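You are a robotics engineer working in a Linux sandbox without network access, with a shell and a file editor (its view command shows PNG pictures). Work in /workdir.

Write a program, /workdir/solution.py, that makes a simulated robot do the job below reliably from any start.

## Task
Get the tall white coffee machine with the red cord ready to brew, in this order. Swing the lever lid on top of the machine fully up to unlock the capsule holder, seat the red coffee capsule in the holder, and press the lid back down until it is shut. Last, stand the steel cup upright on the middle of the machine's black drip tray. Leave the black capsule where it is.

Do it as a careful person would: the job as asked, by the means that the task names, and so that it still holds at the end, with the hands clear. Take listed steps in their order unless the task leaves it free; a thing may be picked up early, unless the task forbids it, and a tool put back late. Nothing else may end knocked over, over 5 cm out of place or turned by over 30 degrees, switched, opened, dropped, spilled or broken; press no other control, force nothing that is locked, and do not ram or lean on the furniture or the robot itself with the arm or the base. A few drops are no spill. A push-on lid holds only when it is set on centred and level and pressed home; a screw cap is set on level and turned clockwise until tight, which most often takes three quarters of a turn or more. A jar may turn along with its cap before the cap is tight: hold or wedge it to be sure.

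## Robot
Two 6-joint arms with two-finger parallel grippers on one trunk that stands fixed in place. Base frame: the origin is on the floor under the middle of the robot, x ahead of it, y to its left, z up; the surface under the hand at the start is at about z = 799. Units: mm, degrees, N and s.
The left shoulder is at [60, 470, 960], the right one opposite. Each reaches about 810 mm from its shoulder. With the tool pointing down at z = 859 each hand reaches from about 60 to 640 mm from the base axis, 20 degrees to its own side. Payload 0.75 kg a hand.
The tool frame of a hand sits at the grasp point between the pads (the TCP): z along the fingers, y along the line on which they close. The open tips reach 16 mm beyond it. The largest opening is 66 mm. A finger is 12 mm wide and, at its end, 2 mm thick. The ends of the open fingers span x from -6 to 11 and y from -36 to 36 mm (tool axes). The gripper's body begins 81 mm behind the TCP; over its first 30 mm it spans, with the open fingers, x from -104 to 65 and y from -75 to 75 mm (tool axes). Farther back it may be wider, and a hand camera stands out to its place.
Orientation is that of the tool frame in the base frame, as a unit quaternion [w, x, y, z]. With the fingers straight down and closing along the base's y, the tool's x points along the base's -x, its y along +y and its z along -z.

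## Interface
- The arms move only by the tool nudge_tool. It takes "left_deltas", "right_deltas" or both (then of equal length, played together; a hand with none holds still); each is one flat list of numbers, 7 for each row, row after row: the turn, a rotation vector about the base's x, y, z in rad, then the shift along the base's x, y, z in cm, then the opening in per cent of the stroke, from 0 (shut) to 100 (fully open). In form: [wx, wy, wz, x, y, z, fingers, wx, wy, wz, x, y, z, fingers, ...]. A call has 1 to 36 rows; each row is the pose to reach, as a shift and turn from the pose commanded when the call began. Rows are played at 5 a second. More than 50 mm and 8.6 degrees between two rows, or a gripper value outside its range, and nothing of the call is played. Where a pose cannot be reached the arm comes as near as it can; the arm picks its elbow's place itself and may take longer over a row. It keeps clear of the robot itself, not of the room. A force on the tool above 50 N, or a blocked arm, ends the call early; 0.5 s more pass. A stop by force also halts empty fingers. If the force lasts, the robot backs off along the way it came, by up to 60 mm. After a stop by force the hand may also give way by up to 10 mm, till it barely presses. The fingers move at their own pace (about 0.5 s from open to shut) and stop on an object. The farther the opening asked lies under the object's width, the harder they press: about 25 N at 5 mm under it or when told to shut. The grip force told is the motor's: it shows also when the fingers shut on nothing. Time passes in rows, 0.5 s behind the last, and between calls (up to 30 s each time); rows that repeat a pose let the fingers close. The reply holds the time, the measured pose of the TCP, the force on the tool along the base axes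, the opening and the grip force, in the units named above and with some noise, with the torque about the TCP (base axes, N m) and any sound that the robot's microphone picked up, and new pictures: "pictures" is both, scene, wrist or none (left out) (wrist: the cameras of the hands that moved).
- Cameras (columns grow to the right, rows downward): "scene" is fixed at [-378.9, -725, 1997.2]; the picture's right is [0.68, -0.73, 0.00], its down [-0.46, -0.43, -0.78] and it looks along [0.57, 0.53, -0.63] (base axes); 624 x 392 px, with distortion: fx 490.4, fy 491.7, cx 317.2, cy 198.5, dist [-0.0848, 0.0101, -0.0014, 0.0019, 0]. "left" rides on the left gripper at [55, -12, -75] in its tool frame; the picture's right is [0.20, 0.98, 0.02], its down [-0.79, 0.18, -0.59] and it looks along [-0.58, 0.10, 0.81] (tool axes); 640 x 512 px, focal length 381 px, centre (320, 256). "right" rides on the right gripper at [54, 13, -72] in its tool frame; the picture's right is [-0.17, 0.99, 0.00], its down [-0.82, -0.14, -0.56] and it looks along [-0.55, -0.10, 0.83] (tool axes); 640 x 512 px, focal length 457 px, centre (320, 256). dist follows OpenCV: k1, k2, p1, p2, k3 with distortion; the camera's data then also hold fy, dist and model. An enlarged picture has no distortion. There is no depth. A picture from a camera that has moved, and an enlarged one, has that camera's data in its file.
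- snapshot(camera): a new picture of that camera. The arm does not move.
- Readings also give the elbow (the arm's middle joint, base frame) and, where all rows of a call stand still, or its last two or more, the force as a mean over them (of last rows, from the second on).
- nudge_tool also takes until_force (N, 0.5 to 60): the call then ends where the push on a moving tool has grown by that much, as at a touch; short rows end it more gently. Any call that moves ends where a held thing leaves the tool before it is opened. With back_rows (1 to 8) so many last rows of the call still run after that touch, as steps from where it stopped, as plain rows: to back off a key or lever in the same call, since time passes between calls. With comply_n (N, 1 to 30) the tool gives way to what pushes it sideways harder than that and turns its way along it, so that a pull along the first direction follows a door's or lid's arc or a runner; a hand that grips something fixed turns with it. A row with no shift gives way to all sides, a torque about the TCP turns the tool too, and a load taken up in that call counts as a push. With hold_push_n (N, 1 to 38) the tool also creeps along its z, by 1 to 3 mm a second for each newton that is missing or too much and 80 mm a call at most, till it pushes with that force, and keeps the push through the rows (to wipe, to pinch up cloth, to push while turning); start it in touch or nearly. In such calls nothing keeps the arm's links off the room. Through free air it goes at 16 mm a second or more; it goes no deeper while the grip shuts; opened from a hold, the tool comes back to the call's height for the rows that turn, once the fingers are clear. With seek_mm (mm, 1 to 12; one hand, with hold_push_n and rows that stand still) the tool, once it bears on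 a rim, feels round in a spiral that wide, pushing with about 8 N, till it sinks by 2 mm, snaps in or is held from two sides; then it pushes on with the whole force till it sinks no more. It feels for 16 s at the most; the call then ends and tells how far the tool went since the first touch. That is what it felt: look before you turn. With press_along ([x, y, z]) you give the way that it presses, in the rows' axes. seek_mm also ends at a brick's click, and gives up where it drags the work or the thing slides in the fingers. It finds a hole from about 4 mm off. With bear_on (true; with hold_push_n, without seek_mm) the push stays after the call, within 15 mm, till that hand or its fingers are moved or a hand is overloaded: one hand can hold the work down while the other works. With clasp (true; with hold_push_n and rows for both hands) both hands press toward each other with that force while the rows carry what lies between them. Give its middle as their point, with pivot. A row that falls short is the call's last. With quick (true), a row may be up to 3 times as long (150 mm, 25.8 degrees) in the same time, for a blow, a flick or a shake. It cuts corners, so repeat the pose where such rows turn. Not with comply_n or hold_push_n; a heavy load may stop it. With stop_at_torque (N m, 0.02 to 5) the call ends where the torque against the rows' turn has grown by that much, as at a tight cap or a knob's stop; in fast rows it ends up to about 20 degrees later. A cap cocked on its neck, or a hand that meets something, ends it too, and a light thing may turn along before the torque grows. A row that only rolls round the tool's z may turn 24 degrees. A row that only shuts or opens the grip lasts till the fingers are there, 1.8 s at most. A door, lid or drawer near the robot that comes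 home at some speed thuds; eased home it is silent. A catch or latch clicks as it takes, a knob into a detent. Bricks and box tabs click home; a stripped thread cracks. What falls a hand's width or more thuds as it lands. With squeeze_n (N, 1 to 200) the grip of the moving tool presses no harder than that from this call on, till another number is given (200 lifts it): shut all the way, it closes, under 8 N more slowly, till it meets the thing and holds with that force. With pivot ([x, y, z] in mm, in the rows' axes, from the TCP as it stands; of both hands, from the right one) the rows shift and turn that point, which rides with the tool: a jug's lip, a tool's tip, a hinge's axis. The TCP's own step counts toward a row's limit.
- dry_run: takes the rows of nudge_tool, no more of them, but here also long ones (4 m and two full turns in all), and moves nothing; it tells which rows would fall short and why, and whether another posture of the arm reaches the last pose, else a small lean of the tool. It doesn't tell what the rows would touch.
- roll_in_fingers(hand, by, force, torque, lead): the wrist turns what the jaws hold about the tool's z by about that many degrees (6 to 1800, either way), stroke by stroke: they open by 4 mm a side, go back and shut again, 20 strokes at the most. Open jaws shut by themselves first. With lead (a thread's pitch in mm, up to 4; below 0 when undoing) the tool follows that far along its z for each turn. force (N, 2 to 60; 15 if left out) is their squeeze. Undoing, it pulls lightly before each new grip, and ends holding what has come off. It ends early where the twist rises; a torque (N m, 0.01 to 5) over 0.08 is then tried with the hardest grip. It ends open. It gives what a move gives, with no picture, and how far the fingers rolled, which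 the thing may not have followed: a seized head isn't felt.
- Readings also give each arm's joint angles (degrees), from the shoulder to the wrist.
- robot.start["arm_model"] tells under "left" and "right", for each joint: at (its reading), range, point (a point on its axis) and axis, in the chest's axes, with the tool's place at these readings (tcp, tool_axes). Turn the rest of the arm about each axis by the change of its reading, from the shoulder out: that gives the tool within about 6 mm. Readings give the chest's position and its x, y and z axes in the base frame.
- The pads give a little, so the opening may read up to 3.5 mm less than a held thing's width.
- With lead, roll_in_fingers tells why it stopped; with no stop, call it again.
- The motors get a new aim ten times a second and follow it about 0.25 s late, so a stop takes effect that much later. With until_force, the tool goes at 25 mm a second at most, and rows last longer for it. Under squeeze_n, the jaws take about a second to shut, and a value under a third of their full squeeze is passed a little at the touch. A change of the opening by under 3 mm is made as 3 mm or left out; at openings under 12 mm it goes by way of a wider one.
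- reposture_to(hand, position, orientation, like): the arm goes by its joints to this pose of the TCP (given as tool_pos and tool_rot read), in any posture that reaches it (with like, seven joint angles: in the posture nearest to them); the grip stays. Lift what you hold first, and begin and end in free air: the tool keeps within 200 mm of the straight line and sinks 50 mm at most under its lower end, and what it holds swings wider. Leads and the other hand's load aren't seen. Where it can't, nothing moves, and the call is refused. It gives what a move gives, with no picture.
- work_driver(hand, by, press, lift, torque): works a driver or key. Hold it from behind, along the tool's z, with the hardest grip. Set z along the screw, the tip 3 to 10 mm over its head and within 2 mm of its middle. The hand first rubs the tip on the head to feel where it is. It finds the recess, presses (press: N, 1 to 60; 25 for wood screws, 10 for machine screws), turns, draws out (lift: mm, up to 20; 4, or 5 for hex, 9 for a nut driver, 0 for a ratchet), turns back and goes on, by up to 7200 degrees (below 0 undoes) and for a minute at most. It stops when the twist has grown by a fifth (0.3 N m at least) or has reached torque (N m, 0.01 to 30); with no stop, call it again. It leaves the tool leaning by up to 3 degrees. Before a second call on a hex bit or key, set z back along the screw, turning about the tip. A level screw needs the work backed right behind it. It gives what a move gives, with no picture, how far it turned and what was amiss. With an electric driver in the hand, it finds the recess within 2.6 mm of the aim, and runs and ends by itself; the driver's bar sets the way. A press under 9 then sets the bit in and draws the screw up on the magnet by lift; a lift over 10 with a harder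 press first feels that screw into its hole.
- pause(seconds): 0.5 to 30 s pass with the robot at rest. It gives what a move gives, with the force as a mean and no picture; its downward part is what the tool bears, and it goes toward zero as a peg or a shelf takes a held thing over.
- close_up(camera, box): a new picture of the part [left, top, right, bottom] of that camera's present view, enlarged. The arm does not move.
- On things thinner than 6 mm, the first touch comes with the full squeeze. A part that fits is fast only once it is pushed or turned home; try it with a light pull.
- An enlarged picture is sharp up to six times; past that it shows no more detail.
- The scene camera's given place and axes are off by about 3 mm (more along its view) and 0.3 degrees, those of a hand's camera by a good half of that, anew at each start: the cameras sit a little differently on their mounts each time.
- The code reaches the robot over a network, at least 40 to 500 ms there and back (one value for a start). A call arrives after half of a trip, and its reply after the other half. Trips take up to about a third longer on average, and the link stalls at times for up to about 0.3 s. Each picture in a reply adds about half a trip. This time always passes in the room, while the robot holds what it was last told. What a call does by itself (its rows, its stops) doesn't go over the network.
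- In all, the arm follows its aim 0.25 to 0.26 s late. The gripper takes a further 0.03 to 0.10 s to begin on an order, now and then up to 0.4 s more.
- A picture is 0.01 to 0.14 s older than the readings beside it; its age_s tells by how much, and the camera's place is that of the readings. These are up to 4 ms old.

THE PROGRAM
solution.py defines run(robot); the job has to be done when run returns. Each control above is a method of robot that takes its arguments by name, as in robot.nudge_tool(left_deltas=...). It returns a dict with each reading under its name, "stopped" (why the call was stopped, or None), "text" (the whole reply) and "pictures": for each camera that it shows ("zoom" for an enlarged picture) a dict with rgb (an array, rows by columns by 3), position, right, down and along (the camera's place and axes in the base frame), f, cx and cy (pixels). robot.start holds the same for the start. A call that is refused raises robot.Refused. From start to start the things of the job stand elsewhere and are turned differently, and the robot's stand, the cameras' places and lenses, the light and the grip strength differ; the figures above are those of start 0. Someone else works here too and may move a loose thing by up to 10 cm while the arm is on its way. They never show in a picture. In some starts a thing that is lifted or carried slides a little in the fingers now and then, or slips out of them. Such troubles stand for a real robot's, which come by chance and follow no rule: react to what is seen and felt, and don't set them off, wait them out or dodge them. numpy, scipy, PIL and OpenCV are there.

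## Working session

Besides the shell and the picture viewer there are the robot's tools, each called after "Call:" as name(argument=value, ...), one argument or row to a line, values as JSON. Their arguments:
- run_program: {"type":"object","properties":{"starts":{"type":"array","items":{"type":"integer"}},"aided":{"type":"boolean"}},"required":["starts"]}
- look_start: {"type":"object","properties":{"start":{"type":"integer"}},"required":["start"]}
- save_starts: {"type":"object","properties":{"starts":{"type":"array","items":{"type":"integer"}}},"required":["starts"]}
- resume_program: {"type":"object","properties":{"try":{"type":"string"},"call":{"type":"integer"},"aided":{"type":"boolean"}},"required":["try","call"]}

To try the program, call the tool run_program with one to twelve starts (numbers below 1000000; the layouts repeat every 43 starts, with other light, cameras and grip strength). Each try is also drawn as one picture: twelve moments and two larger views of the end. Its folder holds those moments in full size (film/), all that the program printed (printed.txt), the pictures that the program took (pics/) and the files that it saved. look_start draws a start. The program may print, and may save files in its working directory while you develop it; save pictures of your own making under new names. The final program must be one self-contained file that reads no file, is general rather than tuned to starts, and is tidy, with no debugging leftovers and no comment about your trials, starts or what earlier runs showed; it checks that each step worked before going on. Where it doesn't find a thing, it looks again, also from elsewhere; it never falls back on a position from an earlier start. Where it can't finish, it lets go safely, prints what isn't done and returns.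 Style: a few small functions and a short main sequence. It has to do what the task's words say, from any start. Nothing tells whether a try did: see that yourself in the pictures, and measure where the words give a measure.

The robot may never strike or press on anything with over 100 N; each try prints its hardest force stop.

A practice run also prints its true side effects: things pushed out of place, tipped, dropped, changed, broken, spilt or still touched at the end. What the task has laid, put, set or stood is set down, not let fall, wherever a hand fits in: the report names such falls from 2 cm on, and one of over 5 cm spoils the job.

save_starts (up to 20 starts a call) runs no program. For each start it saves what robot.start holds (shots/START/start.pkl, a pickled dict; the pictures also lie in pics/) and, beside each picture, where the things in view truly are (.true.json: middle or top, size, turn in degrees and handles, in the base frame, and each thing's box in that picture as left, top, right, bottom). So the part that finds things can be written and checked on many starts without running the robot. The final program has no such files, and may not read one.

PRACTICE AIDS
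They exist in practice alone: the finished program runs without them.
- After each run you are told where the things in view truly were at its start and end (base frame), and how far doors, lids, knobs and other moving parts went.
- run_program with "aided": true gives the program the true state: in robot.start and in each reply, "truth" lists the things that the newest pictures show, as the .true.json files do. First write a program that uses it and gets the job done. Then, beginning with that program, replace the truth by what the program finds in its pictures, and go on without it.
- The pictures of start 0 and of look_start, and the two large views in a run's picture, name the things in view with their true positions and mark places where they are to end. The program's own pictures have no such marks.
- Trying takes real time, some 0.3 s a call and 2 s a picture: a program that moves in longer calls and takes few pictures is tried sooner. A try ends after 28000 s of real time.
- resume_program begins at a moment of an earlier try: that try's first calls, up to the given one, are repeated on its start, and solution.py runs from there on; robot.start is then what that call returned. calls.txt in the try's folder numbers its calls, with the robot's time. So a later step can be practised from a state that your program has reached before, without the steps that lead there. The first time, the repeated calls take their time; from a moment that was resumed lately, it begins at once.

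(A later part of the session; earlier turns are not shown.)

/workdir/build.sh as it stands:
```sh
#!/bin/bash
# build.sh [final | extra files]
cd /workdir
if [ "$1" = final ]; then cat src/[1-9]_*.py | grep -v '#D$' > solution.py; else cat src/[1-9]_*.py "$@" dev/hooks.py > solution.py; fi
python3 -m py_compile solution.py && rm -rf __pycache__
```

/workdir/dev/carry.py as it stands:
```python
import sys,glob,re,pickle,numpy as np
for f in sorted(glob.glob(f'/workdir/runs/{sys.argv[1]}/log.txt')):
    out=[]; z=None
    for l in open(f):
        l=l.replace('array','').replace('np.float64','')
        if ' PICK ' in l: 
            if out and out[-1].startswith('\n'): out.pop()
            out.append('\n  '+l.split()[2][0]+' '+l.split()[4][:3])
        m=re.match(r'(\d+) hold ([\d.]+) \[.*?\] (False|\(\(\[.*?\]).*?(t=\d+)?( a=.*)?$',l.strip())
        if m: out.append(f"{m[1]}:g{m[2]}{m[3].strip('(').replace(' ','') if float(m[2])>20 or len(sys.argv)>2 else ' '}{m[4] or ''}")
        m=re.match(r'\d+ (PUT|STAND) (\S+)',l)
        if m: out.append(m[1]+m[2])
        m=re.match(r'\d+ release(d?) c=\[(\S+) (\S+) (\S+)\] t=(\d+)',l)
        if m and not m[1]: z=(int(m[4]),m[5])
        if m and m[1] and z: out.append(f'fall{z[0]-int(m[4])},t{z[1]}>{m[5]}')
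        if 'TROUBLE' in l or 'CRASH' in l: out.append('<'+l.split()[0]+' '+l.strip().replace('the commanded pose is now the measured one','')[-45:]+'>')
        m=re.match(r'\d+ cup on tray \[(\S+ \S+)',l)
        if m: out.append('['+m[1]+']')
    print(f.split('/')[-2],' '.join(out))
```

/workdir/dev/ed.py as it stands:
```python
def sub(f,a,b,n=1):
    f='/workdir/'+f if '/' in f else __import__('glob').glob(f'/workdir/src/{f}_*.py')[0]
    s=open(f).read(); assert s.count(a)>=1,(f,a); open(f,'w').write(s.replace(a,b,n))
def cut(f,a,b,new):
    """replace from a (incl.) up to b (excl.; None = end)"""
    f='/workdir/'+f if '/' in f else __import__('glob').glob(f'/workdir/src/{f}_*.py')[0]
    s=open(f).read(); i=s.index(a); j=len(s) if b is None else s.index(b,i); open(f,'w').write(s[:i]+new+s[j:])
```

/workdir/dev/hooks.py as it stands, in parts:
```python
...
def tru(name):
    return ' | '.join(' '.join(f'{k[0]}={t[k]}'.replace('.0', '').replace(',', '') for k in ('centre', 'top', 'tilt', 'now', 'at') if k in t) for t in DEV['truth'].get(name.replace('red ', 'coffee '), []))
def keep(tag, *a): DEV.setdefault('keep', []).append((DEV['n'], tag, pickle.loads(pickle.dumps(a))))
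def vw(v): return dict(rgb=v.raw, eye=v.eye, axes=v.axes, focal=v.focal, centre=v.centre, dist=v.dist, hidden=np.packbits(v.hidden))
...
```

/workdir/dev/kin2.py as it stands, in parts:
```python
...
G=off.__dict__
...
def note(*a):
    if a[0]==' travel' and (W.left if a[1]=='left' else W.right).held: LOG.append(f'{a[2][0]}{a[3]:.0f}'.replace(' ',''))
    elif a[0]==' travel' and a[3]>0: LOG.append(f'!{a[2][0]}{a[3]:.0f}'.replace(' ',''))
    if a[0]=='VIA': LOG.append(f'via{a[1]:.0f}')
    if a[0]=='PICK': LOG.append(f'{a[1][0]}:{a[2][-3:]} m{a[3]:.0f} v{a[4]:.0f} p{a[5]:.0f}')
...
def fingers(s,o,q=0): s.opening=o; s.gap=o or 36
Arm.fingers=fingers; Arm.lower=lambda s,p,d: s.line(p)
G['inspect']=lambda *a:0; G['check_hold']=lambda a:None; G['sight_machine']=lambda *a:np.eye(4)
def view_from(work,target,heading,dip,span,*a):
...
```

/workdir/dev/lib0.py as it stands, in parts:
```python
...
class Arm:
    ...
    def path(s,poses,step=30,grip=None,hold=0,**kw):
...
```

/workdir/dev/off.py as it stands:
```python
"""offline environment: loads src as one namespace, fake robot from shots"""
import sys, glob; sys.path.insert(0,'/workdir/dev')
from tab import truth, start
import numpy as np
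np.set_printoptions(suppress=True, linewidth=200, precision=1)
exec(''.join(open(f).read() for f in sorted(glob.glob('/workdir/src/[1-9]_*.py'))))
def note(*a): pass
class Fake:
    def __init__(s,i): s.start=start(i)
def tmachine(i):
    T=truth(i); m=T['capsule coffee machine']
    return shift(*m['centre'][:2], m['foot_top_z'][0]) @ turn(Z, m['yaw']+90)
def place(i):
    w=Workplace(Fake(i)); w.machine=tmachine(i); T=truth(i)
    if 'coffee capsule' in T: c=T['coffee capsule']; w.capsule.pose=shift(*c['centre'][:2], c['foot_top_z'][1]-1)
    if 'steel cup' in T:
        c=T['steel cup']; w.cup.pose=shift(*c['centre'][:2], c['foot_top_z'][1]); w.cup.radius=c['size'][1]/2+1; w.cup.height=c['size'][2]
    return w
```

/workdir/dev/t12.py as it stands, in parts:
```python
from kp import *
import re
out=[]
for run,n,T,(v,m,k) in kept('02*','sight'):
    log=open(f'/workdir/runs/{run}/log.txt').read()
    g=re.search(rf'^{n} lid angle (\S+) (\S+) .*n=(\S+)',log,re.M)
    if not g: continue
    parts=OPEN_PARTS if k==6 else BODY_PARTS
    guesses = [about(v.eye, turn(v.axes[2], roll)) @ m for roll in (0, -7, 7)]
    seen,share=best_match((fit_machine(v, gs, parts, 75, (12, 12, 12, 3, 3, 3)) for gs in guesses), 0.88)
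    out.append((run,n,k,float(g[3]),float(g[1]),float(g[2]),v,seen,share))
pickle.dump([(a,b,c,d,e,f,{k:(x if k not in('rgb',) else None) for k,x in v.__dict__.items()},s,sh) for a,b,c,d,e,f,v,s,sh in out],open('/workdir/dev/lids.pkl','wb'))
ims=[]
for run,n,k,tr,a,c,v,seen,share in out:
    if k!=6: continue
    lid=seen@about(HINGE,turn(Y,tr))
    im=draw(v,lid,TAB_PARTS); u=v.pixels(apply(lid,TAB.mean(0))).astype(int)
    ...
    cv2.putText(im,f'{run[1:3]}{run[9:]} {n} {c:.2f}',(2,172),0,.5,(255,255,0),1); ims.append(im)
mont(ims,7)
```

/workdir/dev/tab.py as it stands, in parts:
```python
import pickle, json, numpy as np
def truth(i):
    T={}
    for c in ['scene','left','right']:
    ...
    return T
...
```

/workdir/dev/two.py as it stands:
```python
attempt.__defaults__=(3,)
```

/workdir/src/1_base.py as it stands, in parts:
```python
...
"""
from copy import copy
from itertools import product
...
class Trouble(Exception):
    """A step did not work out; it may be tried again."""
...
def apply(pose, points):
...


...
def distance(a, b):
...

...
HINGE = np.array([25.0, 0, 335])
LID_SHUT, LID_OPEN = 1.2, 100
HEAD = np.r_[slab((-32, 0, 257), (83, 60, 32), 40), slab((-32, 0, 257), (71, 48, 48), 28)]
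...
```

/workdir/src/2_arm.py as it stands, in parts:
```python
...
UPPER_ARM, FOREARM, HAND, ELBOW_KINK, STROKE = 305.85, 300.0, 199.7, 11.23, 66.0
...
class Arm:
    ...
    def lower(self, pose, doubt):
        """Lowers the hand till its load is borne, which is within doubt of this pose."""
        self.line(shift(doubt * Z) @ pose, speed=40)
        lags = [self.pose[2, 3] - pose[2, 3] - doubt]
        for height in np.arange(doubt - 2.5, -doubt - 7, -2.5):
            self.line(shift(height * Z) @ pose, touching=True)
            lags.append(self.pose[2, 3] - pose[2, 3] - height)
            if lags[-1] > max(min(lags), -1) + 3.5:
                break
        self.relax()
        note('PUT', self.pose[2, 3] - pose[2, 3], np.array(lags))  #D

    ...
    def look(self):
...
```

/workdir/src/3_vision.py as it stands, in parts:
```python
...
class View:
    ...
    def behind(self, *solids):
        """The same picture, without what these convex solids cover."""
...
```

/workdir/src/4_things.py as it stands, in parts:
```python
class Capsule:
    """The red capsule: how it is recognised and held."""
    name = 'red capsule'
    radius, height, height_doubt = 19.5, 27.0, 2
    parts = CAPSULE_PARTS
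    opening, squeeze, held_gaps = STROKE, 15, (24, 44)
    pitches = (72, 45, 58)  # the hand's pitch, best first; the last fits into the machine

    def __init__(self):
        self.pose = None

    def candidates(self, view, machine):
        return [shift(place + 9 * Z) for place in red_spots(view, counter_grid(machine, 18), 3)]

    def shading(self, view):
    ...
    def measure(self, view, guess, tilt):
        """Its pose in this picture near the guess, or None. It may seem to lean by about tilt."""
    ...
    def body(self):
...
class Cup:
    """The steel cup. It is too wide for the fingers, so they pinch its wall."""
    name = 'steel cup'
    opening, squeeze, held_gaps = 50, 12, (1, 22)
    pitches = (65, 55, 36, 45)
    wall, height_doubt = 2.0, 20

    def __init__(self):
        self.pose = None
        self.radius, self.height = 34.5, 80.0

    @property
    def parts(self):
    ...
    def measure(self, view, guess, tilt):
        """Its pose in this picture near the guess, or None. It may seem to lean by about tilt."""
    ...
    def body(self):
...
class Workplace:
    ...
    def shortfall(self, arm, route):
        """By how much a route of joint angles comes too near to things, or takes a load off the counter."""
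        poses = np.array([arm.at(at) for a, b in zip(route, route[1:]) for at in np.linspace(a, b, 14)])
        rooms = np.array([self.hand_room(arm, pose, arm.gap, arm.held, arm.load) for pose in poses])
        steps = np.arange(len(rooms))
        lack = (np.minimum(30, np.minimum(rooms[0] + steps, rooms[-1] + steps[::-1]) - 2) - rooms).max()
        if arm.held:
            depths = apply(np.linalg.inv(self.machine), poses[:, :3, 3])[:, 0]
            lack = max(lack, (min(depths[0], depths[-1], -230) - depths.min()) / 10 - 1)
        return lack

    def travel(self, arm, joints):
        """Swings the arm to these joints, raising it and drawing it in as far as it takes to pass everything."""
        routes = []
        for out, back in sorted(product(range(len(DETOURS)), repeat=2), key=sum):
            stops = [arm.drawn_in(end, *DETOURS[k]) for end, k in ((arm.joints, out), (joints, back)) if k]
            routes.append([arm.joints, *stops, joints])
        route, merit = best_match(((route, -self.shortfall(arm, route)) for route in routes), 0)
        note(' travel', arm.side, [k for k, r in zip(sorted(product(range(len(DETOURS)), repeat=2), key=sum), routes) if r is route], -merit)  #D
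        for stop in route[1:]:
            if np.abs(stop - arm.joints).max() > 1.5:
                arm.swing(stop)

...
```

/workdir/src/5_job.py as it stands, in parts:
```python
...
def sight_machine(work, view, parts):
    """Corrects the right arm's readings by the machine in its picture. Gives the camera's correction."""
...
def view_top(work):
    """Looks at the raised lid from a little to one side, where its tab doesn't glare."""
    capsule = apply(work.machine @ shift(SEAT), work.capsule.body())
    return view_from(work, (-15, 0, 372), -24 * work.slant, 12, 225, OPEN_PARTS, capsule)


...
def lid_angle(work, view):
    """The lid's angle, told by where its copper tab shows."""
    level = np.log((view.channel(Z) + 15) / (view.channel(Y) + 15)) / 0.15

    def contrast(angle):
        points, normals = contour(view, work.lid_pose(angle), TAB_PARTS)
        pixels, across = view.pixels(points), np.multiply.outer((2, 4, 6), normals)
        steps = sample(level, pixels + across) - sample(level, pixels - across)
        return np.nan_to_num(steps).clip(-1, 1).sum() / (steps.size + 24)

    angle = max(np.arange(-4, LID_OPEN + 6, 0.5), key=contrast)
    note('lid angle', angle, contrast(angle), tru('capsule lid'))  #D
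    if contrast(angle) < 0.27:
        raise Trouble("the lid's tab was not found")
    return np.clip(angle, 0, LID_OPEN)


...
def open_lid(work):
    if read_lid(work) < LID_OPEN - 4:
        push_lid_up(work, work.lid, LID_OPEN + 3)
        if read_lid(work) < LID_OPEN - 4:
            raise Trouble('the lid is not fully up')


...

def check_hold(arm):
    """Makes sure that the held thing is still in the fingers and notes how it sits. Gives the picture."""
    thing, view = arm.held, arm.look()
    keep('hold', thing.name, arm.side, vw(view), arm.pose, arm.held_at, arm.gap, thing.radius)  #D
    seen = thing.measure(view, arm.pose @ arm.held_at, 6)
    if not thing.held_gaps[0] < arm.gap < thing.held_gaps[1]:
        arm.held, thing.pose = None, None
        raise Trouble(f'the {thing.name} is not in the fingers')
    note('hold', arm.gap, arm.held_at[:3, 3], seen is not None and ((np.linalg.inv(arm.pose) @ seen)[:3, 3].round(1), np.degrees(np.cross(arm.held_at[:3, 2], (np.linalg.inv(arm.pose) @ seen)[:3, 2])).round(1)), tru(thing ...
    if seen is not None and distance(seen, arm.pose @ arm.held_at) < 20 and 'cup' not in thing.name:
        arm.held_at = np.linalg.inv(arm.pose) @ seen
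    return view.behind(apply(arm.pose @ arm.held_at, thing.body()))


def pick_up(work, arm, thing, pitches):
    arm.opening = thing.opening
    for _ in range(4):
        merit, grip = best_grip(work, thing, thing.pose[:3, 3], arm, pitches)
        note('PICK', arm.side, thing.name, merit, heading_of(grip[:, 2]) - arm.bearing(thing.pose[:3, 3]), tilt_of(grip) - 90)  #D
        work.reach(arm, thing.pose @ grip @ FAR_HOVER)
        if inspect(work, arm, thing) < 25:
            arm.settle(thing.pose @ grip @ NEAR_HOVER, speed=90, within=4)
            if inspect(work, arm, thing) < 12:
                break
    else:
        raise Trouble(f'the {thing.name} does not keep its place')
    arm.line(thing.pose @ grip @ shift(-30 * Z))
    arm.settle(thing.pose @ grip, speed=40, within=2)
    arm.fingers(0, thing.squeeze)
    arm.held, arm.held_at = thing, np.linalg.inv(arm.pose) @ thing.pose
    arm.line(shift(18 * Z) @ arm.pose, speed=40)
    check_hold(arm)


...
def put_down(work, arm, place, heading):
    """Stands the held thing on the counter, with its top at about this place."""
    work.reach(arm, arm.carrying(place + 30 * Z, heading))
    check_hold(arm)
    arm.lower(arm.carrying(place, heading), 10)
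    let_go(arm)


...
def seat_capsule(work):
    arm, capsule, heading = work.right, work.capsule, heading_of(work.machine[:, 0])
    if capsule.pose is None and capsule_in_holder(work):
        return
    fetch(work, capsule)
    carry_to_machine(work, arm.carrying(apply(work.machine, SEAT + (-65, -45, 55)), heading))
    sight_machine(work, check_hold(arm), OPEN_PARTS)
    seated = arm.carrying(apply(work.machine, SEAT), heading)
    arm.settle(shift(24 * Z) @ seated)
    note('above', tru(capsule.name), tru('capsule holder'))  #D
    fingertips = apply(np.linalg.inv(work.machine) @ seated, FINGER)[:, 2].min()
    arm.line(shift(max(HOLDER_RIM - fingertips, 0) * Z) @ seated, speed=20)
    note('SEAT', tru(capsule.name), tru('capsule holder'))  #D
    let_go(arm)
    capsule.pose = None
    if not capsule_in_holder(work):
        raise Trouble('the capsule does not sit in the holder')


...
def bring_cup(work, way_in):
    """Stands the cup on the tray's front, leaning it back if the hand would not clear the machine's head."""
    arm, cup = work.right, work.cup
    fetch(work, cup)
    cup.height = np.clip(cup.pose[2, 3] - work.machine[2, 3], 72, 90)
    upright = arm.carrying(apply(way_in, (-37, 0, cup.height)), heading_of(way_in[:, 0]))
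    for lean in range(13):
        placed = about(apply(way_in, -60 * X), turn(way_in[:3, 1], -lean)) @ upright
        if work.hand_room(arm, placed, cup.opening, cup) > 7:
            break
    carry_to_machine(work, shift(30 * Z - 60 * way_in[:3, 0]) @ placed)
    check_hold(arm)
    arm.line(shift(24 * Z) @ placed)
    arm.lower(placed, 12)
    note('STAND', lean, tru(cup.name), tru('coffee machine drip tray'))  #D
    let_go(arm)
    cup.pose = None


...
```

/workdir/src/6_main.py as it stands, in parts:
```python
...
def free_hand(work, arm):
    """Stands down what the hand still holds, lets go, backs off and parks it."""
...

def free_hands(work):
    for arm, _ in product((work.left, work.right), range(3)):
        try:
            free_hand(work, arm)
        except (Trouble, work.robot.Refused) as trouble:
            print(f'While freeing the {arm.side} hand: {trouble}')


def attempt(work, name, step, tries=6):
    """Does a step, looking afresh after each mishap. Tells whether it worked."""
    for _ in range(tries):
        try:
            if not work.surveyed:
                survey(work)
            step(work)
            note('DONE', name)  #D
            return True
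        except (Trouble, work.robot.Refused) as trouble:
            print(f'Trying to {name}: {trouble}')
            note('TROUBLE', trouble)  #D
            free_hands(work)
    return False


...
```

Call:
run_program(
  starts=[20,19,42,33,34,38],
  aided=true,
)

```text
start 20: the program ran to its end; ended at 273 s after 133 calls; force stops 0; side effects: none; picture: runs/026_start20/film.png
truly, at the start (base frame, mm): capsule lid middle [371.0, -852.0, 1142.0], turned to -0.0 degrees (shut 0.0, open 100.0); coffee capsule middle [626.0, -444.0, 812.0], turned -112.0 degrees; capsule holder top [367.0, -849.0, 1103.0], turned -127.0 degrees; steel cup middle [543.0, -342.0, 836.0], turned 97.0 degrees; coffee machine drip tray top [346.0, -833.0, 865.0], turned -127.0 degrees; long coffee key middle [303.0, -823.0, 1041.0], slid to -0.0 (shut 0.0, open 2.0); espresso key middle [325.0, -794.0, 1041.0], slid to -0.0 (shut 0.0, open 2.0); capsule coffee machine middle [407.0, -880.0, 960.0], turned -127.0 degrees
truly, at the end (base frame, mm): capsule lid middle [370.0, -852.0, 1142.0], turned to -0.0 degrees (shut 0.0, open 100.0); coffee capsule middle [369.0, -852.0, 1117.0], turned -172.0 degrees; capsule holder top [367.0, -850.0, 1103.0], turned -127.0 degrees; steel cup middle [345.0, -833.0, 903.0], turned 58.0 degrees; coffee machine drip tray top [345.0, -834.0, 865.0], turned -127.0 degrees
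truly, parts that move: capsule lid turns from 0 (shut) to 100 (open) degrees: -0 at the start, -0 to 100 on the way, -0 at the end; long coffee key slides from 0 (shut) to 2 (open) mm: -0 at the start, -0 to -0 on the way, -0 at the end; espresso key slides from 0 (shut) to 2 (open) mm: -0 at the start, -0 to -0 on the way, -0 at the end; humidifier mist dial turns from 0 (shut) to 120 (open) degrees: 0 at the start, 0 to 0 on the way, 0 at the end; long counter near door turns from 0 (shut) to 100 (open) degrees: 0 at the start, 0 to 0 on the way, 0 at the end
The machine is ready to brew.

start 19: the program ran to its end; ended at 339 s after 184 calls; force stops 0; side effects: none; picture: runs/026_start19/film.png
truly, at the start (base frame, mm): capsule lid middle [533.0, -330.0, 1153.0], turned to -0.0 degrees (shut 0.0, open 100.0); coffee capsule middle [397.0, 221.0, 822.0], turned 136.0 degrees; steel cup middle [322.0, 264.0, 851.0], turned 110.0 degrees; coffee machine drip tray top [502.0, -333.0, 876.0], turned -85.0 degrees; long coffee key middle [463.0, -355.0, 1052.0], slid to -0.0 (shut 0.0, open 2.0); espresso key middle [460.0, -319.0, 1052.0], slid to -0.0 (shut 0.0, open 2.0); capsule coffee machine middle [579.0, -326.0, 971.0], turned -85.0 degrees; television power key middle [580.0, -724.0, 1074.0], slid to -0.0 (shut 0.0, open 2.0); humidifier mist dial middle [589.0, 451.0, 851.0], turned to 0.0 degrees (shut 0.0, open 120.0); humidifier tank middle [675.0, 502.0, 964.0], turned -93.0 degrees; long spoon middle [318.0, 779.0, 811.0], turned 177.0 degrees
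truly, at the end (base frame, mm): capsule lid middle [533.0, -329.0, 1153.0], turned to -0.0 degrees (shut 0.0, open 100.0); coffee capsule middle [526.0, -331.0, 1127.0], turned 65.0 degrees; steel cup middle [500.0, -326.0, 918.0], turned 93.0 degrees; coffee machine drip tray top [502.0, -333.0, 876.0], turned -85.0 degrees; long coffee key middle [463.0, -354.0, 1052.0], slid to -0.0 (shut 0.0, open 2.0); espresso key middle [460.0, -319.0, 1052.0], slid to -0.0 (shut 0.0, open 2.0); long spoon middle [318.0, 779.0, 811.0], turned 177.0 degrees; capsule coffee machine middle [579.0, -326.0, 971.0], turned -85.0 degrees; toaster browning dial middle [444.0, 773.0, 847.0], turned to 100.0 degrees (shut 0.0, open 250.0); humidifier mist dial middle [589.0, 451.0, 851.0], turned to 0.0 degrees (shut 0.0, open 120.0)
truly, parts that move: capsule lid turns from 0 (shut) to 100 (open) degrees: -0 at the start, -0 to 100 on the way, -0 at the end; long coffee key slides from 0 (shut) to 2 (open) mm: -0 at the start, -0 to -0 on the way, -0 at the end; espresso key slides from 0 (shut) to 2 (open) mm: -0 at the start, -0 to -0 on the way, -0 at the end; television power key slides from 0 (shut) to 2 (open) mm: -0 at the start, -0 to -0 on the way, -0 at the end; humidifier mist dial turns from 0 (shut) to 120 (open) degrees: 0 at the start, 0 to 0 on the way, 0 at the end; toaster browning dial turns from 0 (shut) to 250 (open) degrees: 100 at the start, 100 to 100 on the way, 100 at the end; long counter near door turns from 0 (shut) to 100 (open) degrees: 0 at the start, 0 to 0 on the way, 0 at the end; long counter far door turns from 0 (shut) to 100 (open) degrees: 0 at the start, 0 to 0 on the way, 0 at the end
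The machine is ready to brew.

start 42: the program ran to its end; ended at 284 s after 168 calls; force stops 0; side effects: none; picture: runs/026_start42/film.png
truly, at the start (base frame, mm): capsule lid middle [425.0, -787.0, 1138.0], turned to -0.0 degrees (shut 0.0, open 100.0); coffee capsule middle [650.0, -256.0, 808.0], turned -51.0 degrees; capsule holder top [421.0, -785.0, 1099.0], turned -123.0 degrees; steel cup middle [602.0, -325.0, 833.0], turned -152.0 degrees; coffee machine drip tray top [398.0, -771.0, 861.0], turned -123.0 degrees; long coffee key middle [354.0, -764.0, 1037.0], slid to -0.0 (shut 0.0, open 2.0); espresso key middle [374.0, -734.0, 1037.0], slid to -0.0 (shut 0.0, open 2.0); capsule coffee machine middle [463.0, -812.0, 956.0], turned -123.0 degrees; television power key middle [220.0, -1127.0, 1059.0], slid to -0.0 (shut 0.0, open 2.0)
truly, at the end (base frame, mm): capsule lid middle [425.0, -788.0, 1138.0], turned to -0.0 degrees (shut 0.0, open 100.0); coffee capsule middle [419.0, -788.0, 1113.0], turned -102.0 degrees; steel cup middle [395.0, -768.0, 900.0], turned -148.0 degrees; coffee machine drip tray top [398.0, -771.0, 861.0], turned -122.0 degrees; espresso key middle [373.0, -734.0, 1037.0], slid to -0.0 (shut 0.0, open 2.0); long coffee key middle [354.0, -765.0, 1037.0], slid to -0.0 (shut 0.0, open 2.0); capsule coffee machine middle [463.0, -812.0, 956.0], turned -122.0 degrees
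truly, parts that move: capsule lid turns from 0 (shut) to 100 (open) degrees: -0 at the start, -0 to 99.5 on the way, -0 at the end; long coffee key slides from 0 (shut) to 2 (open) mm: -0 at the start, -0 to -0 on the way, -0 at the end; espresso key slides from 0 (shut) to 2 (open) mm: -0 at the start, -0 to -0 on the way, -0 at the end; television power key slides from 0 (shut) to 2 (open) mm: -0 at the start, -0 to -0 on the way, -0 at the end; humidifier mist dial turns from 0 (shut) to 120 (open) degrees: 0 at the start, 0 to 0 on the way, 0 at the end; long counter near door turns from 0 (shut) to 100 (open) degrees: 0 at the start, 0 to 0 on the way, 0 at the end; long counter far door turns from 0 (shut) to 100 (open) degrees: 0 at the start, 0 to 0 on the way, 0 at the end
The machine is ready to brew.

start 33: the program ran to its end; ended at 357 s after 194 calls; force stops 0; side effects: none; picture: runs/026_start33/film.png
truly, at the start (base frame, mm): capsule lid middle [559.0, -222.0, 1139.0], turned to -0.0 degrees (shut 0.0, open 100.0); coffee capsule middle [357.0, 288.0, 808.0], turned 81.0 degrees; steel cup middle [547.0, 337.0, 837.0], turned 27.0 degrees; coffee machine drip tray top [528.0, -226.0, 861.0], turned -84.0 degrees; television power key middle [609.0, -616.0, 1060.0], slid to -0.0 (shut 0.0, open 2.0); capsule coffee machine middle [604.0, -218.0, 957.0], turned -84.0 degrees
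truly, at the end (base frame, mm): capsule lid middle [559.0, -222.0, 1139.0], turned to -0.0 degrees (shut 0.0, open 100.0); steel cup middle [527.0, -223.0, 904.0], turned 19.0 degrees; television power key middle [609.0, -616.0, 1060.0], slid to -0.0 (shut 0.0, open 2.0)
truly, parts that move: capsule lid turns from 0 (shut) to 100 (open) degrees: -0 at the start, -0 to 100 on the way, -0 at the end; television power key slides from 0 (shut) to 2 (open) mm: -0 at the start, -0 to -0 on the way, -0 at the end; espresso key slides from 0 (shut) to 2 (open) mm: -0 at the start, -0 to -0 on the way, -0 at the end; long coffee key slides from 0 (shut) to 2 (open) mm: -0 at the start, -0 to -0 on the way, -0 at the end; humidifier mist dial turns from 0 (shut) to 120 (open) degrees: 0 at the start, 0 to 0 on the way, 0 at the end
The machine is ready to brew.

start 34: the program ran to its end; ended at 353 s after 179 calls; force stops 0; side effects: none; picture: runs/026_start34/film.png
truly, at the start (base frame, mm): capsule lid middle [565.0, -267.0, 1145.0], turned to -0.0 degrees (shut 0.0, open 100.0); coffee capsule middle [408.0, 293.0, 815.0], turned -83.0 degrees; capsule holder top [561.0, -269.0, 1106.0], turned -79.0 degrees; steel cup middle [390.0, 392.0, 839.0], turned -113.0 degrees; coffee machine drip tray top [535.0, -274.0, 868.0], turned -79.0 degrees; humidifier mist dial middle [547.0, 515.0, 843.0], turned to 0.0 degrees (shut 0.0, open 120.0); humidifier tank middle [628.0, 574.0, 956.0], turned -87.0 degrees; television power key middle [650.0, -655.0, 1066.0], slid to -0.0 (shut 0.0, open 2.0); capsule coffee machine middle [610.0, -259.0, 963.0], turned -79.0 degrees
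truly, at the end (base frame, mm): capsule lid middle [566.0, -268.0, 1145.0], turned to -0.0 degrees (shut 0.0, open 100.0); coffee capsule middle [563.0, -267.0, 1120.0], turned -162.0 degrees; capsule holder top [561.0, -269.0, 1106.0], turned -79.0 degrees; steel cup middle [536.0, -270.0, 906.0], turned 114.0 degrees; coffee machine drip tray top [535.0, -274.0, 868.0], turned -79.0 degrees; humidifier mist dial middle [547.0, 515.0, 843.0], turned to 0.0 degrees (shut 0.0, open 120.0)
truly, parts that move: capsule lid turns from 0 (shut) to 100 (open) degrees: -0 at the start, -0 to 100 on the way, -0 at the end; humidifier mist dial turns from 0 (shut) to 120 (open) degrees: 0 at the start, 0 to 0 on the way, 0 at the end; television power key slides from 0 (shut) to 2 (open) mm: -0 at the start, -0 to -0 on the way, -0 at the end; toaster browning dial turns from 0 (shut) to 250 (open) degrees: 100 at the start, 100 to 100 on the way, 100 at the end; espresso key slides from 0 (shut) to 2 (open) mm: -0 at the start, -0 to -0 on the way, -0 at the end; long coffee key slides from 0 (shut) to 2 (open) mm: -0 at the start, -0 to -0 on the way, -0 at the end
The machine is ready to brew.

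start 38: the program ran to its end; ended at 359 s after 225 calls; force stops 0; side effects: none; picture: runs/026_start38/film.png
truly, at the start (base frame, mm): capsule lid middle [561.0, -318.0, 1147.0], turned to -0.0 degrees (shut 0.0, open 100.0); coffee capsule middle [351.0, 194.0, 816.0], turned 169.0 degrees; steel cup middle [530.0, 205.0, 843.0], turned -86.0 degrees; coffee machine drip tray top [529.0, -322.0, 869.0], turned -85.0 degrees; capsule coffee machine middle [606.0, -315.0, 965.0], turned -85.0 degrees; television power key middle [606.0, -712.0, 1068.0], slid to -0.0 (shut 0.0, open 2.0); humidifier mist dial middle [621.0, 462.0, 844.0], turned to 0.0 degrees (shut 0.0, open 120.0)
truly, at the end (base frame, mm): capsule lid middle [561.0, -317.0, 1147.0], turned to -0.0 degrees (shut 0.0, open 100.0); steel cup middle [528.0, -318.0, 910.0], turned -69.0 degrees; coffee machine drip tray top [529.0, -321.0, 869.0], turned -85.0 degrees; long coffee key middle [490.0, -342.0, 1045.0], slid to -0.0 (shut 0.0, open 2.0); capsule coffee machine middle [606.0, -314.0, 965.0], turned -85.0 degrees
truly, parts that move: capsule lid turns from 0 (shut) to 100 (open) degrees: -0 at the start, -0 to 100 on the way, -0 at the end; television power key slides from 0 (shut) to 2 (open) mm: -0 at the start, -0 to -0 on the way, -0 at the end; humidifier mist dial turns from 0 (shut) to 120 (open) degrees: 0 at the start, 0 to 0 on the way, 0 at the end; espresso key slides from 0 (shut) to 2 (open) mm: -0 at the start, -0 to -0 on the way, -0 at the end; long coffee key slides from 0 (shut) to 2 (open) mm: -0 at the start, -0 to -0 on the way, -0 at the end
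Trying to stand the cup on the tray: the right arm was stopped: stopped in row 12 (right hand): the held thing left the tool; the commanded pose is now the measured one
While freeing the right hand: the steel cup is not in the fingers
The machine is ready to brew.
```

```bash
cd /workdir && python3 dev/carry.py '026*' | cut -c1-200; for s in 19 20 33 34 38 42; do ./lg $s | grep 'lid angle' | sed 's/c=.*n=//' | awk '{printf "%s/%.2f/%s  ", $4,$5,$6}'; grep -A1 "'click'" runs/026_start$s/log.txt | grep ' mv r [12] ' | sed 's/.* e /e /'; done; grep -B3 -A22 'held thing left' runs/026_start38/log.txt | grep -v travel | cut -c1-160 | head -24
```

```text
026_start19 
  l cup 43:g3.8 t=6 47:g3.2 t=9 PUT2.6 fall1,t2>0 
  l cap 68:g37.8[4.9,-0,3.8]t=2 71:g37.8[4.8,-0.2,4.3]t=2 PUT0.64 fall1,t1>0 
  r cap 93:g37.4[2.9,1.9,0.3]t=1 99:g37.4[2.7,1.9,0.5]t=2 fall7,t2>0 
  r cup 146:g5.4 t=13 150:g5.4 t=21 PUT3.8 STAND9 fall7,t21>0 [-8.7 13.5] [-9.3 13.6] [0.4 5.6]
026_start20 
  r cap 43:g35.4[3.1,-0.2,1.2]t=1 47:g35.4[3.4,-0.3,1.2]t=1 fall8,t4>0 
  r cup 93:g5.8 t=2 97:g5.8 t=10 PUT0.5 STAND8 fall3,t11>0 [-32.5 -12.3] [-21.3 -8.5] [-1.3 0.3]
026_start33 
  l cap 47:g37.6[3.4,1.4,1.2]t=0 50:g37.6[3.5,1.2,1.2]t=1 PUT0.23 fall0,t0>0 
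  r cap 73:g34.4[-0.8,2.6,-1.3]t=0 77:g34.4[-1.1,2.7,-1.1]t=1 fall11,t1>0 
  l cup 122:g4.3 t=4 127:g4.3 t=4 PUT0.6 fall1,t2>0 
  r cup 149:g4.7 t=7 153:g4.7 t=15 PUT1.2 STAND8 fall5,t16>0 [-25 4.7] [-13.7 10.2] [-0.1 1.2]
026_start34 
  l cap 43:g37.1[4.8,-0.1,-0.2]t=0 46:g37.1[4.9,-0.2,-0.2]t=1 PUT-2.4 fall0,t0>0 
  r cap 70:g34.8[5.6,1.3,2]t=1 75:g34.8[5.6,1.2,1.6]t=2 fall4,t2>0 
  l cup 121:g3.5 t=1 124:g3.5 t=1 PUT-1.5 fall0,t1>0 
  r cup 147:g4.9 t=2 152:g4.9 t=10 PUT-1.4 STAND8 fall4,t10>0 [-15.4 8.2] [-0.2 4]
026_start38 
  l cap 47:g36.1[4.1,0.7,2.3]t=1 50:g35.7[3.9,1.3,0.5]t=3 PUT1.4 fall1,t2>0 
  r cap 72:g35.7[5.3,0.9,1.8]t=0 76:g35.7[5.3,0.7,1.6]t=3 fall7,t2>0 
  l cup 124:g2.1 t=6 129:g2.1 t=5 PUT7.3 fall2,t4>0 
  r cup 149:g4.8 t=2 <150  (right hand): the held thing left the tool; > 
  r cup 178:g5.0 t=1 182:g5.0 t=10 PUT0.51 STAND9 fall5,t13>0 [-18.1 11.4] [-6.3 9.9] [-0.1 2]
026_start42 
  r cup 43:g3.5 t=3 47:g3.5 t=3 PUT-0.58 fall2,t3>0 
  r cap 69:g36.7[3.4,0.5,1.1]t=1 73:g37.0[3.4,0.6,0.9]t=1 fall8,t2>0 
  r cup 119:g5.7 t=8 123:g5.7 t=15 PUT-1.3 STAND8 fall6,t17>0 [-21.9 -9.4] [-19.7 -9.9] [-4.6 -2.2] [-0.3 0.2]
0.0/0.85/-0  102.5/0.53/100  102.0/0.54/100  3.0/0.81/2.9  0.0/0.86/-0  e [-0.7 -1 18.2] q [24 -7 82 -11 73 20] F [2 4 21] 0.0
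0.5/0.86/-0  104.0/0.35/100  103.0/0.31/100  3.0/0.84/2.8  0.5/0.84/-0  e [-0.7 1 30.1] q [-58 -7 84 10 71 -22] F [2 -11 39] 0.0
0.0/0.84/-0  102.5/0.53/100  102.5/0.53/100  3.0/0.84/2.6  0.5/0.84/-0  e [-2 -2.6 24.1] q [37 8 66 -18 76 28] F [-1 0 16] 0.0
0.5/0.86/-0  100.0/0.43/100  99.5/0.43/100  3.5/0.84/2.6  1.0/0.85/-0  e [-3 -2.7 26.2] q [26 6 68 -8 76 12] F [6 4 26] 0.0
0.0/0.87/-0  100.5/0.41/100  101.0/0.40/100  3.0/0.86/2.6  0.5/0.87/-0  e [-2.6 -3 28.4] q [22 -2 78 -8 71 18] F [7 7 33] 0.0
0.0/0.85/-0  103.0/0.37/99.5  98.0/0.39/99.5  5.5/0.84/5  0.0/0.86/-0  e [-1.1 0.7 22.3] q [-45 -9 86 8 72 -16] F [4 -6 28] 0.0
149 hold 4.8 [6.8 -29 -10.2] False c=[423 -24 866] t=2 a=149
149 VIA 8.8 [52 8.5 123.3 -73 22.8 98.3]
150   !! nudge_tool {'stopped': 'stopped in row 12 (right hand): the held thing left the tool; the commanded pose is now the measured one', 'stopped in row 12 (
150 TROUBLE the right arm was stopped: stopped in row 12 (right hand): the held thing left the tool; the commanded pose is now the measured one
151   mv l 1 [187.8 474.7 1017.8] e [0.7 1.8 1 ] q [1 -61 141 0 80 1] F [-7 -3 -10] 50.0
152   mv l 1 [188 475.5 989.8] e [1.2 2.7 3 ] q [2 -62 146 -1 75 2] F [7 3 8] 50.0
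153   mv l 1 [187.5 476 1019.1] e [0.4 3.1 2.3] q [2 -61 141 -1 80 2] F [-8 1 -11] 50.0
154   mv l 1 [187.1 475.9 991.6] e [0.3 3.1 4.8] q [2 -62 146 -1 76 2] F [7 2 9] 50.0
155   mv l 1 [187 476 1018.9] e [-0.1 3.1 2 ] q [2 -61 141 0 80 2] F [-8 1 -11] 50.0
156   mv l 1 [188.4 474.2 991.4] e [1.4 1.2 4.6] q [0 -62 146 0 75 0] F [8 2 7] 50.0
159   mv r 17 [195.6 -470.2 1001.1] e [1.8 1.7 6.5] q [1 -62 146 0 75 1] F [8 2 5] 0.0
160   mv r 12 [379.7 -305.7 1053.9] e [2.4 -0.3 1.2] q [29 -12 105 -4 70 26] F [-9 -5 -5] 65.9
162   sight 1.0
162   correct r [1.1 0.2 0.6 -0.1 0.7 0.1] -> [1.3 1.6 0.1 -2.7 1 0.3 7.5 5.2 8.9]
165 spot steel cup [425.2 -191.3 879.8] stretch% 100.4
165 PICK right steel cup 11.1 -30.0 45.0
166   mv r 11 [316.3 -176.9 945.6] e [-3.5 -0.9 -1 ] q [67 -3 128 -57 44 101] F [1 2 6] 50.0
168 inspect steel cup [425.2 -191.3 879.8] (array([423.5, -193.5, 883.4]), np.float64(1.8)) c=[422 -200 843] t=0 a=168
168   correct r [0 0 -3.6 1.1 -1.4 0 ] -> [1.3 1.6 -0 -2.8 1 0.4 7.4 5.1 8.3]
```

```bash
cd /workdir && sed -i "s/kept('02\*'/kept(sys.argv[1]/; s/mont(ims,7)/mont(ims,6)/" dev/t12.py && cd dev && python3 t12.py '026*'
```

```text
(no output)
```

View /workdir/dev/m1.png

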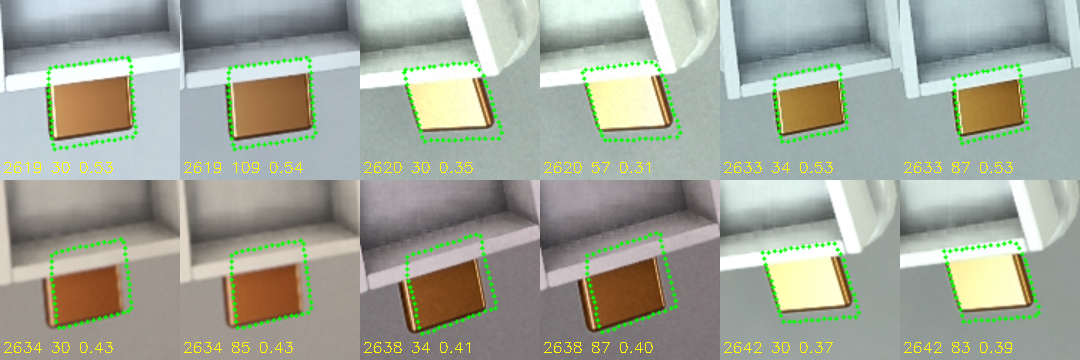

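```bash
cd /workdir && cat > /tmp/p.py <<'E'
import sys; sys.path.insert(0,'/workdir/dev')
from ed import *
sub('5','(-15, 0, 372), -24 * work.slant, 12','(-15, 0, 372), 24, 12')
sub('5',"from a little to one side, where its tab doesn't glare.","from a little to one side, which shows its angle best.")
sub('5','LID_OPEN - 4','LID_OPEN - 5',2)
sub('5','contrast(angle) < 0.27','contrast(angle) < 0.25')
sub('1','LID_SHUT, LID_OPEN = 1.2','LID_SHUT, LID_OPEN = 1.7')
sub('4',"""        steps = np.arange(len(rooms))
        lack = (np.minimum(30, np.minimum(rooms[0] + steps, rooms[-1] + steps[::-1]) - 2) - rooms).max()
""","""        wanted = [min(30, *(rooms[end] - 2 + distance(pose, poses[end]) / 15 for end in (0, -1))) for pose in poses]
        lack = max(wanted - rooms)
""")
sub('4',"if np.abs(stop - arm.joints).max() > 1.5:","if np.abs(stop - arm.joints).max() > 2:")
cut('5','def check_hold','def pick_up','''def check_hold(arm):
    """Makes sure that the held thing is still in the fingers."""
    thing = arm.held
    if not thing.held_gaps[0] < arm.gap < thing.held_gaps[1]:
        arm.held, thing.pose = None, None
        raise Trouble(f'the {thing.name} is not in the fingers')


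def look_at_load(arm):
    """Notes how the held thing sits in the fingers by now, if they don't hide it. Gives the picture."""
    thing, view = arm.held, arm.look()
    keep('hold', thing.name, arm.side, vw(view), arm.pose, arm.held_at, arm.gap, thing.radius)  #D
    check_hold(arm)
    seen = thing.measure(view, arm.pose @ arm.held_at, 6) if thing.shows_in_hand else None
    note('hold', arm.gap, arm.held_at[:3, 3], seen is not None and ((np.linalg.inv(arm.pose) @ seen)[:3, 3].round(1), np.degrees(np.cross(arm.held_at[:3, 2], (np.linalg.inv(arm.pose) @ seen)[:3, 2])).round(1)), tru(thing.name))  #D
    if seen is not None and distance(seen, arm.pose @ arm.held_at) < 20:
        arm.held_at = np.linalg.inv(arm.pose) @ seen
    return view.behind(apply(arm.pose @ arm.held_at, thing.body()))


''')
sub('5',"speed=40)\n    check_hold(arm)","speed=40)\n    look_at_load(arm)")
sub('5',"heading))\n    check_hold(arm)","heading))\n    look_at_load(arm)")
sub('5',"sight_machine(work, check_hold(arm)","sight_machine(work, look_at_load(arm)")
sub('5',"@ placed)\n    check_hold(arm)\n","@ placed)\n    check_hold(arm)\n    look_at_load(arm)  #D\n")
sub('4',"    opening, squeeze, held_gaps = STROKE, 15, (24, 44)\n","    opening, squeeze, held_gaps, shows_in_hand = STROKE, 15, (24, 44), True\n")
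sub('4',"    opening, squeeze, held_gaps = 50, 12, (1, 22)\n","    opening, squeeze, held_gaps, shows_in_hand = 50, 12, (1, 22), False\n")
cut('6','def free_hands','def attempt','''def free_hands(work):
    for arm, _ in product((work.left, work.right), range(3)):
        with suppress(Trouble, work.robot.Refused):
            free_hand(work, arm)


''')
sub('1','from copy import copy','from contextlib import suppress\nfrom copy import copy')
sub('dev/kin2.py',"G['check_hold']=","G['look_at_load']=G['check_hold']=")
E
python3 /tmp/p.py && ./build.sh dev/two.py && cd dev && python3 kin2.py | sed 's/[lr]:[a-z]* m1[012] v[-0-9]* p[0-9]* //g; s/(0,0)-[012] //g; s/via[0-9]* //g' | tr '\n' ';'
```

```text
Traceback (most recent call last):
  File "/workdir/dev/kin2.py", line 37, in <module>
    view_top(W); W.lid=0; view_front(W); stand_cup(W); free_hands(W)
                                                       ~~~~~~~~~~^^^
  File "<string>", line 1298, in free_hands
AttributeError: 'Fake' object has no attribute 'Refused'
```

```bash
cd /workdir && sed -i 's/^class Fake:/class Fake:\n    class Refused(Exception): pass/' dev/off.py && cd dev && python3 kin2.py | sed 's/[lr]:[a-z]* m1[012] v[-0-9]* p[0-9]* //g; s/(0,0)-[012] //g; s/via[0-9]* //g' | tr '\n' ';'
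```

```text
0 (0,2)-2 4s;1 4s;2 4s;3 (0,1)-2 4s;4 4s;5 (1,1)-2 4s;6 (0,2)-2 4s;7 (0,1)-2 4s;8 (0,1)-2 4s;9 4s;10 (0,1)-2 3s;11 4s;12 (0,1)-2 (0,1)-2 4s;13 (0,1)-2 2s;14 3s;15 (0,1)-2 4s;16 r:ule m7 v0 p58 3s;17 4s;18 4s;19 (1,0)-2 (2,4)-2 5s;20 2s;21 (1,0)-2 (0,1)-2 2s;22 (1,0)-0 2s;23 (0,2)-2 4s;24 4s;25 2s;26 4s;27 (0,1)-1 4s;28 (1,1)-1 4s;29 4s;30 (0,1)-2 3s;31 (0,1)-2 2s;32 (2,0)-2 4s;33 (2,0)-2 4s;34 l:ule m8 v60 p45 (0,1)-2 4s;35 4s;36 4s;37 (1,0)-1 3s;38 (1,1)-2 4s;39 (0,1)-2 2s;40 4s;41 r:ule m8 v-0 p58 (1,1)-2 r:cup m-13 v0 p45 EASE-15 EASE-15 EASE-15 EASE-15 EASE-15 EASE-15 EASE-15 EASE-15 EASE-14 1s;42 (0,2)-2 (0,1)-2 4s;
```

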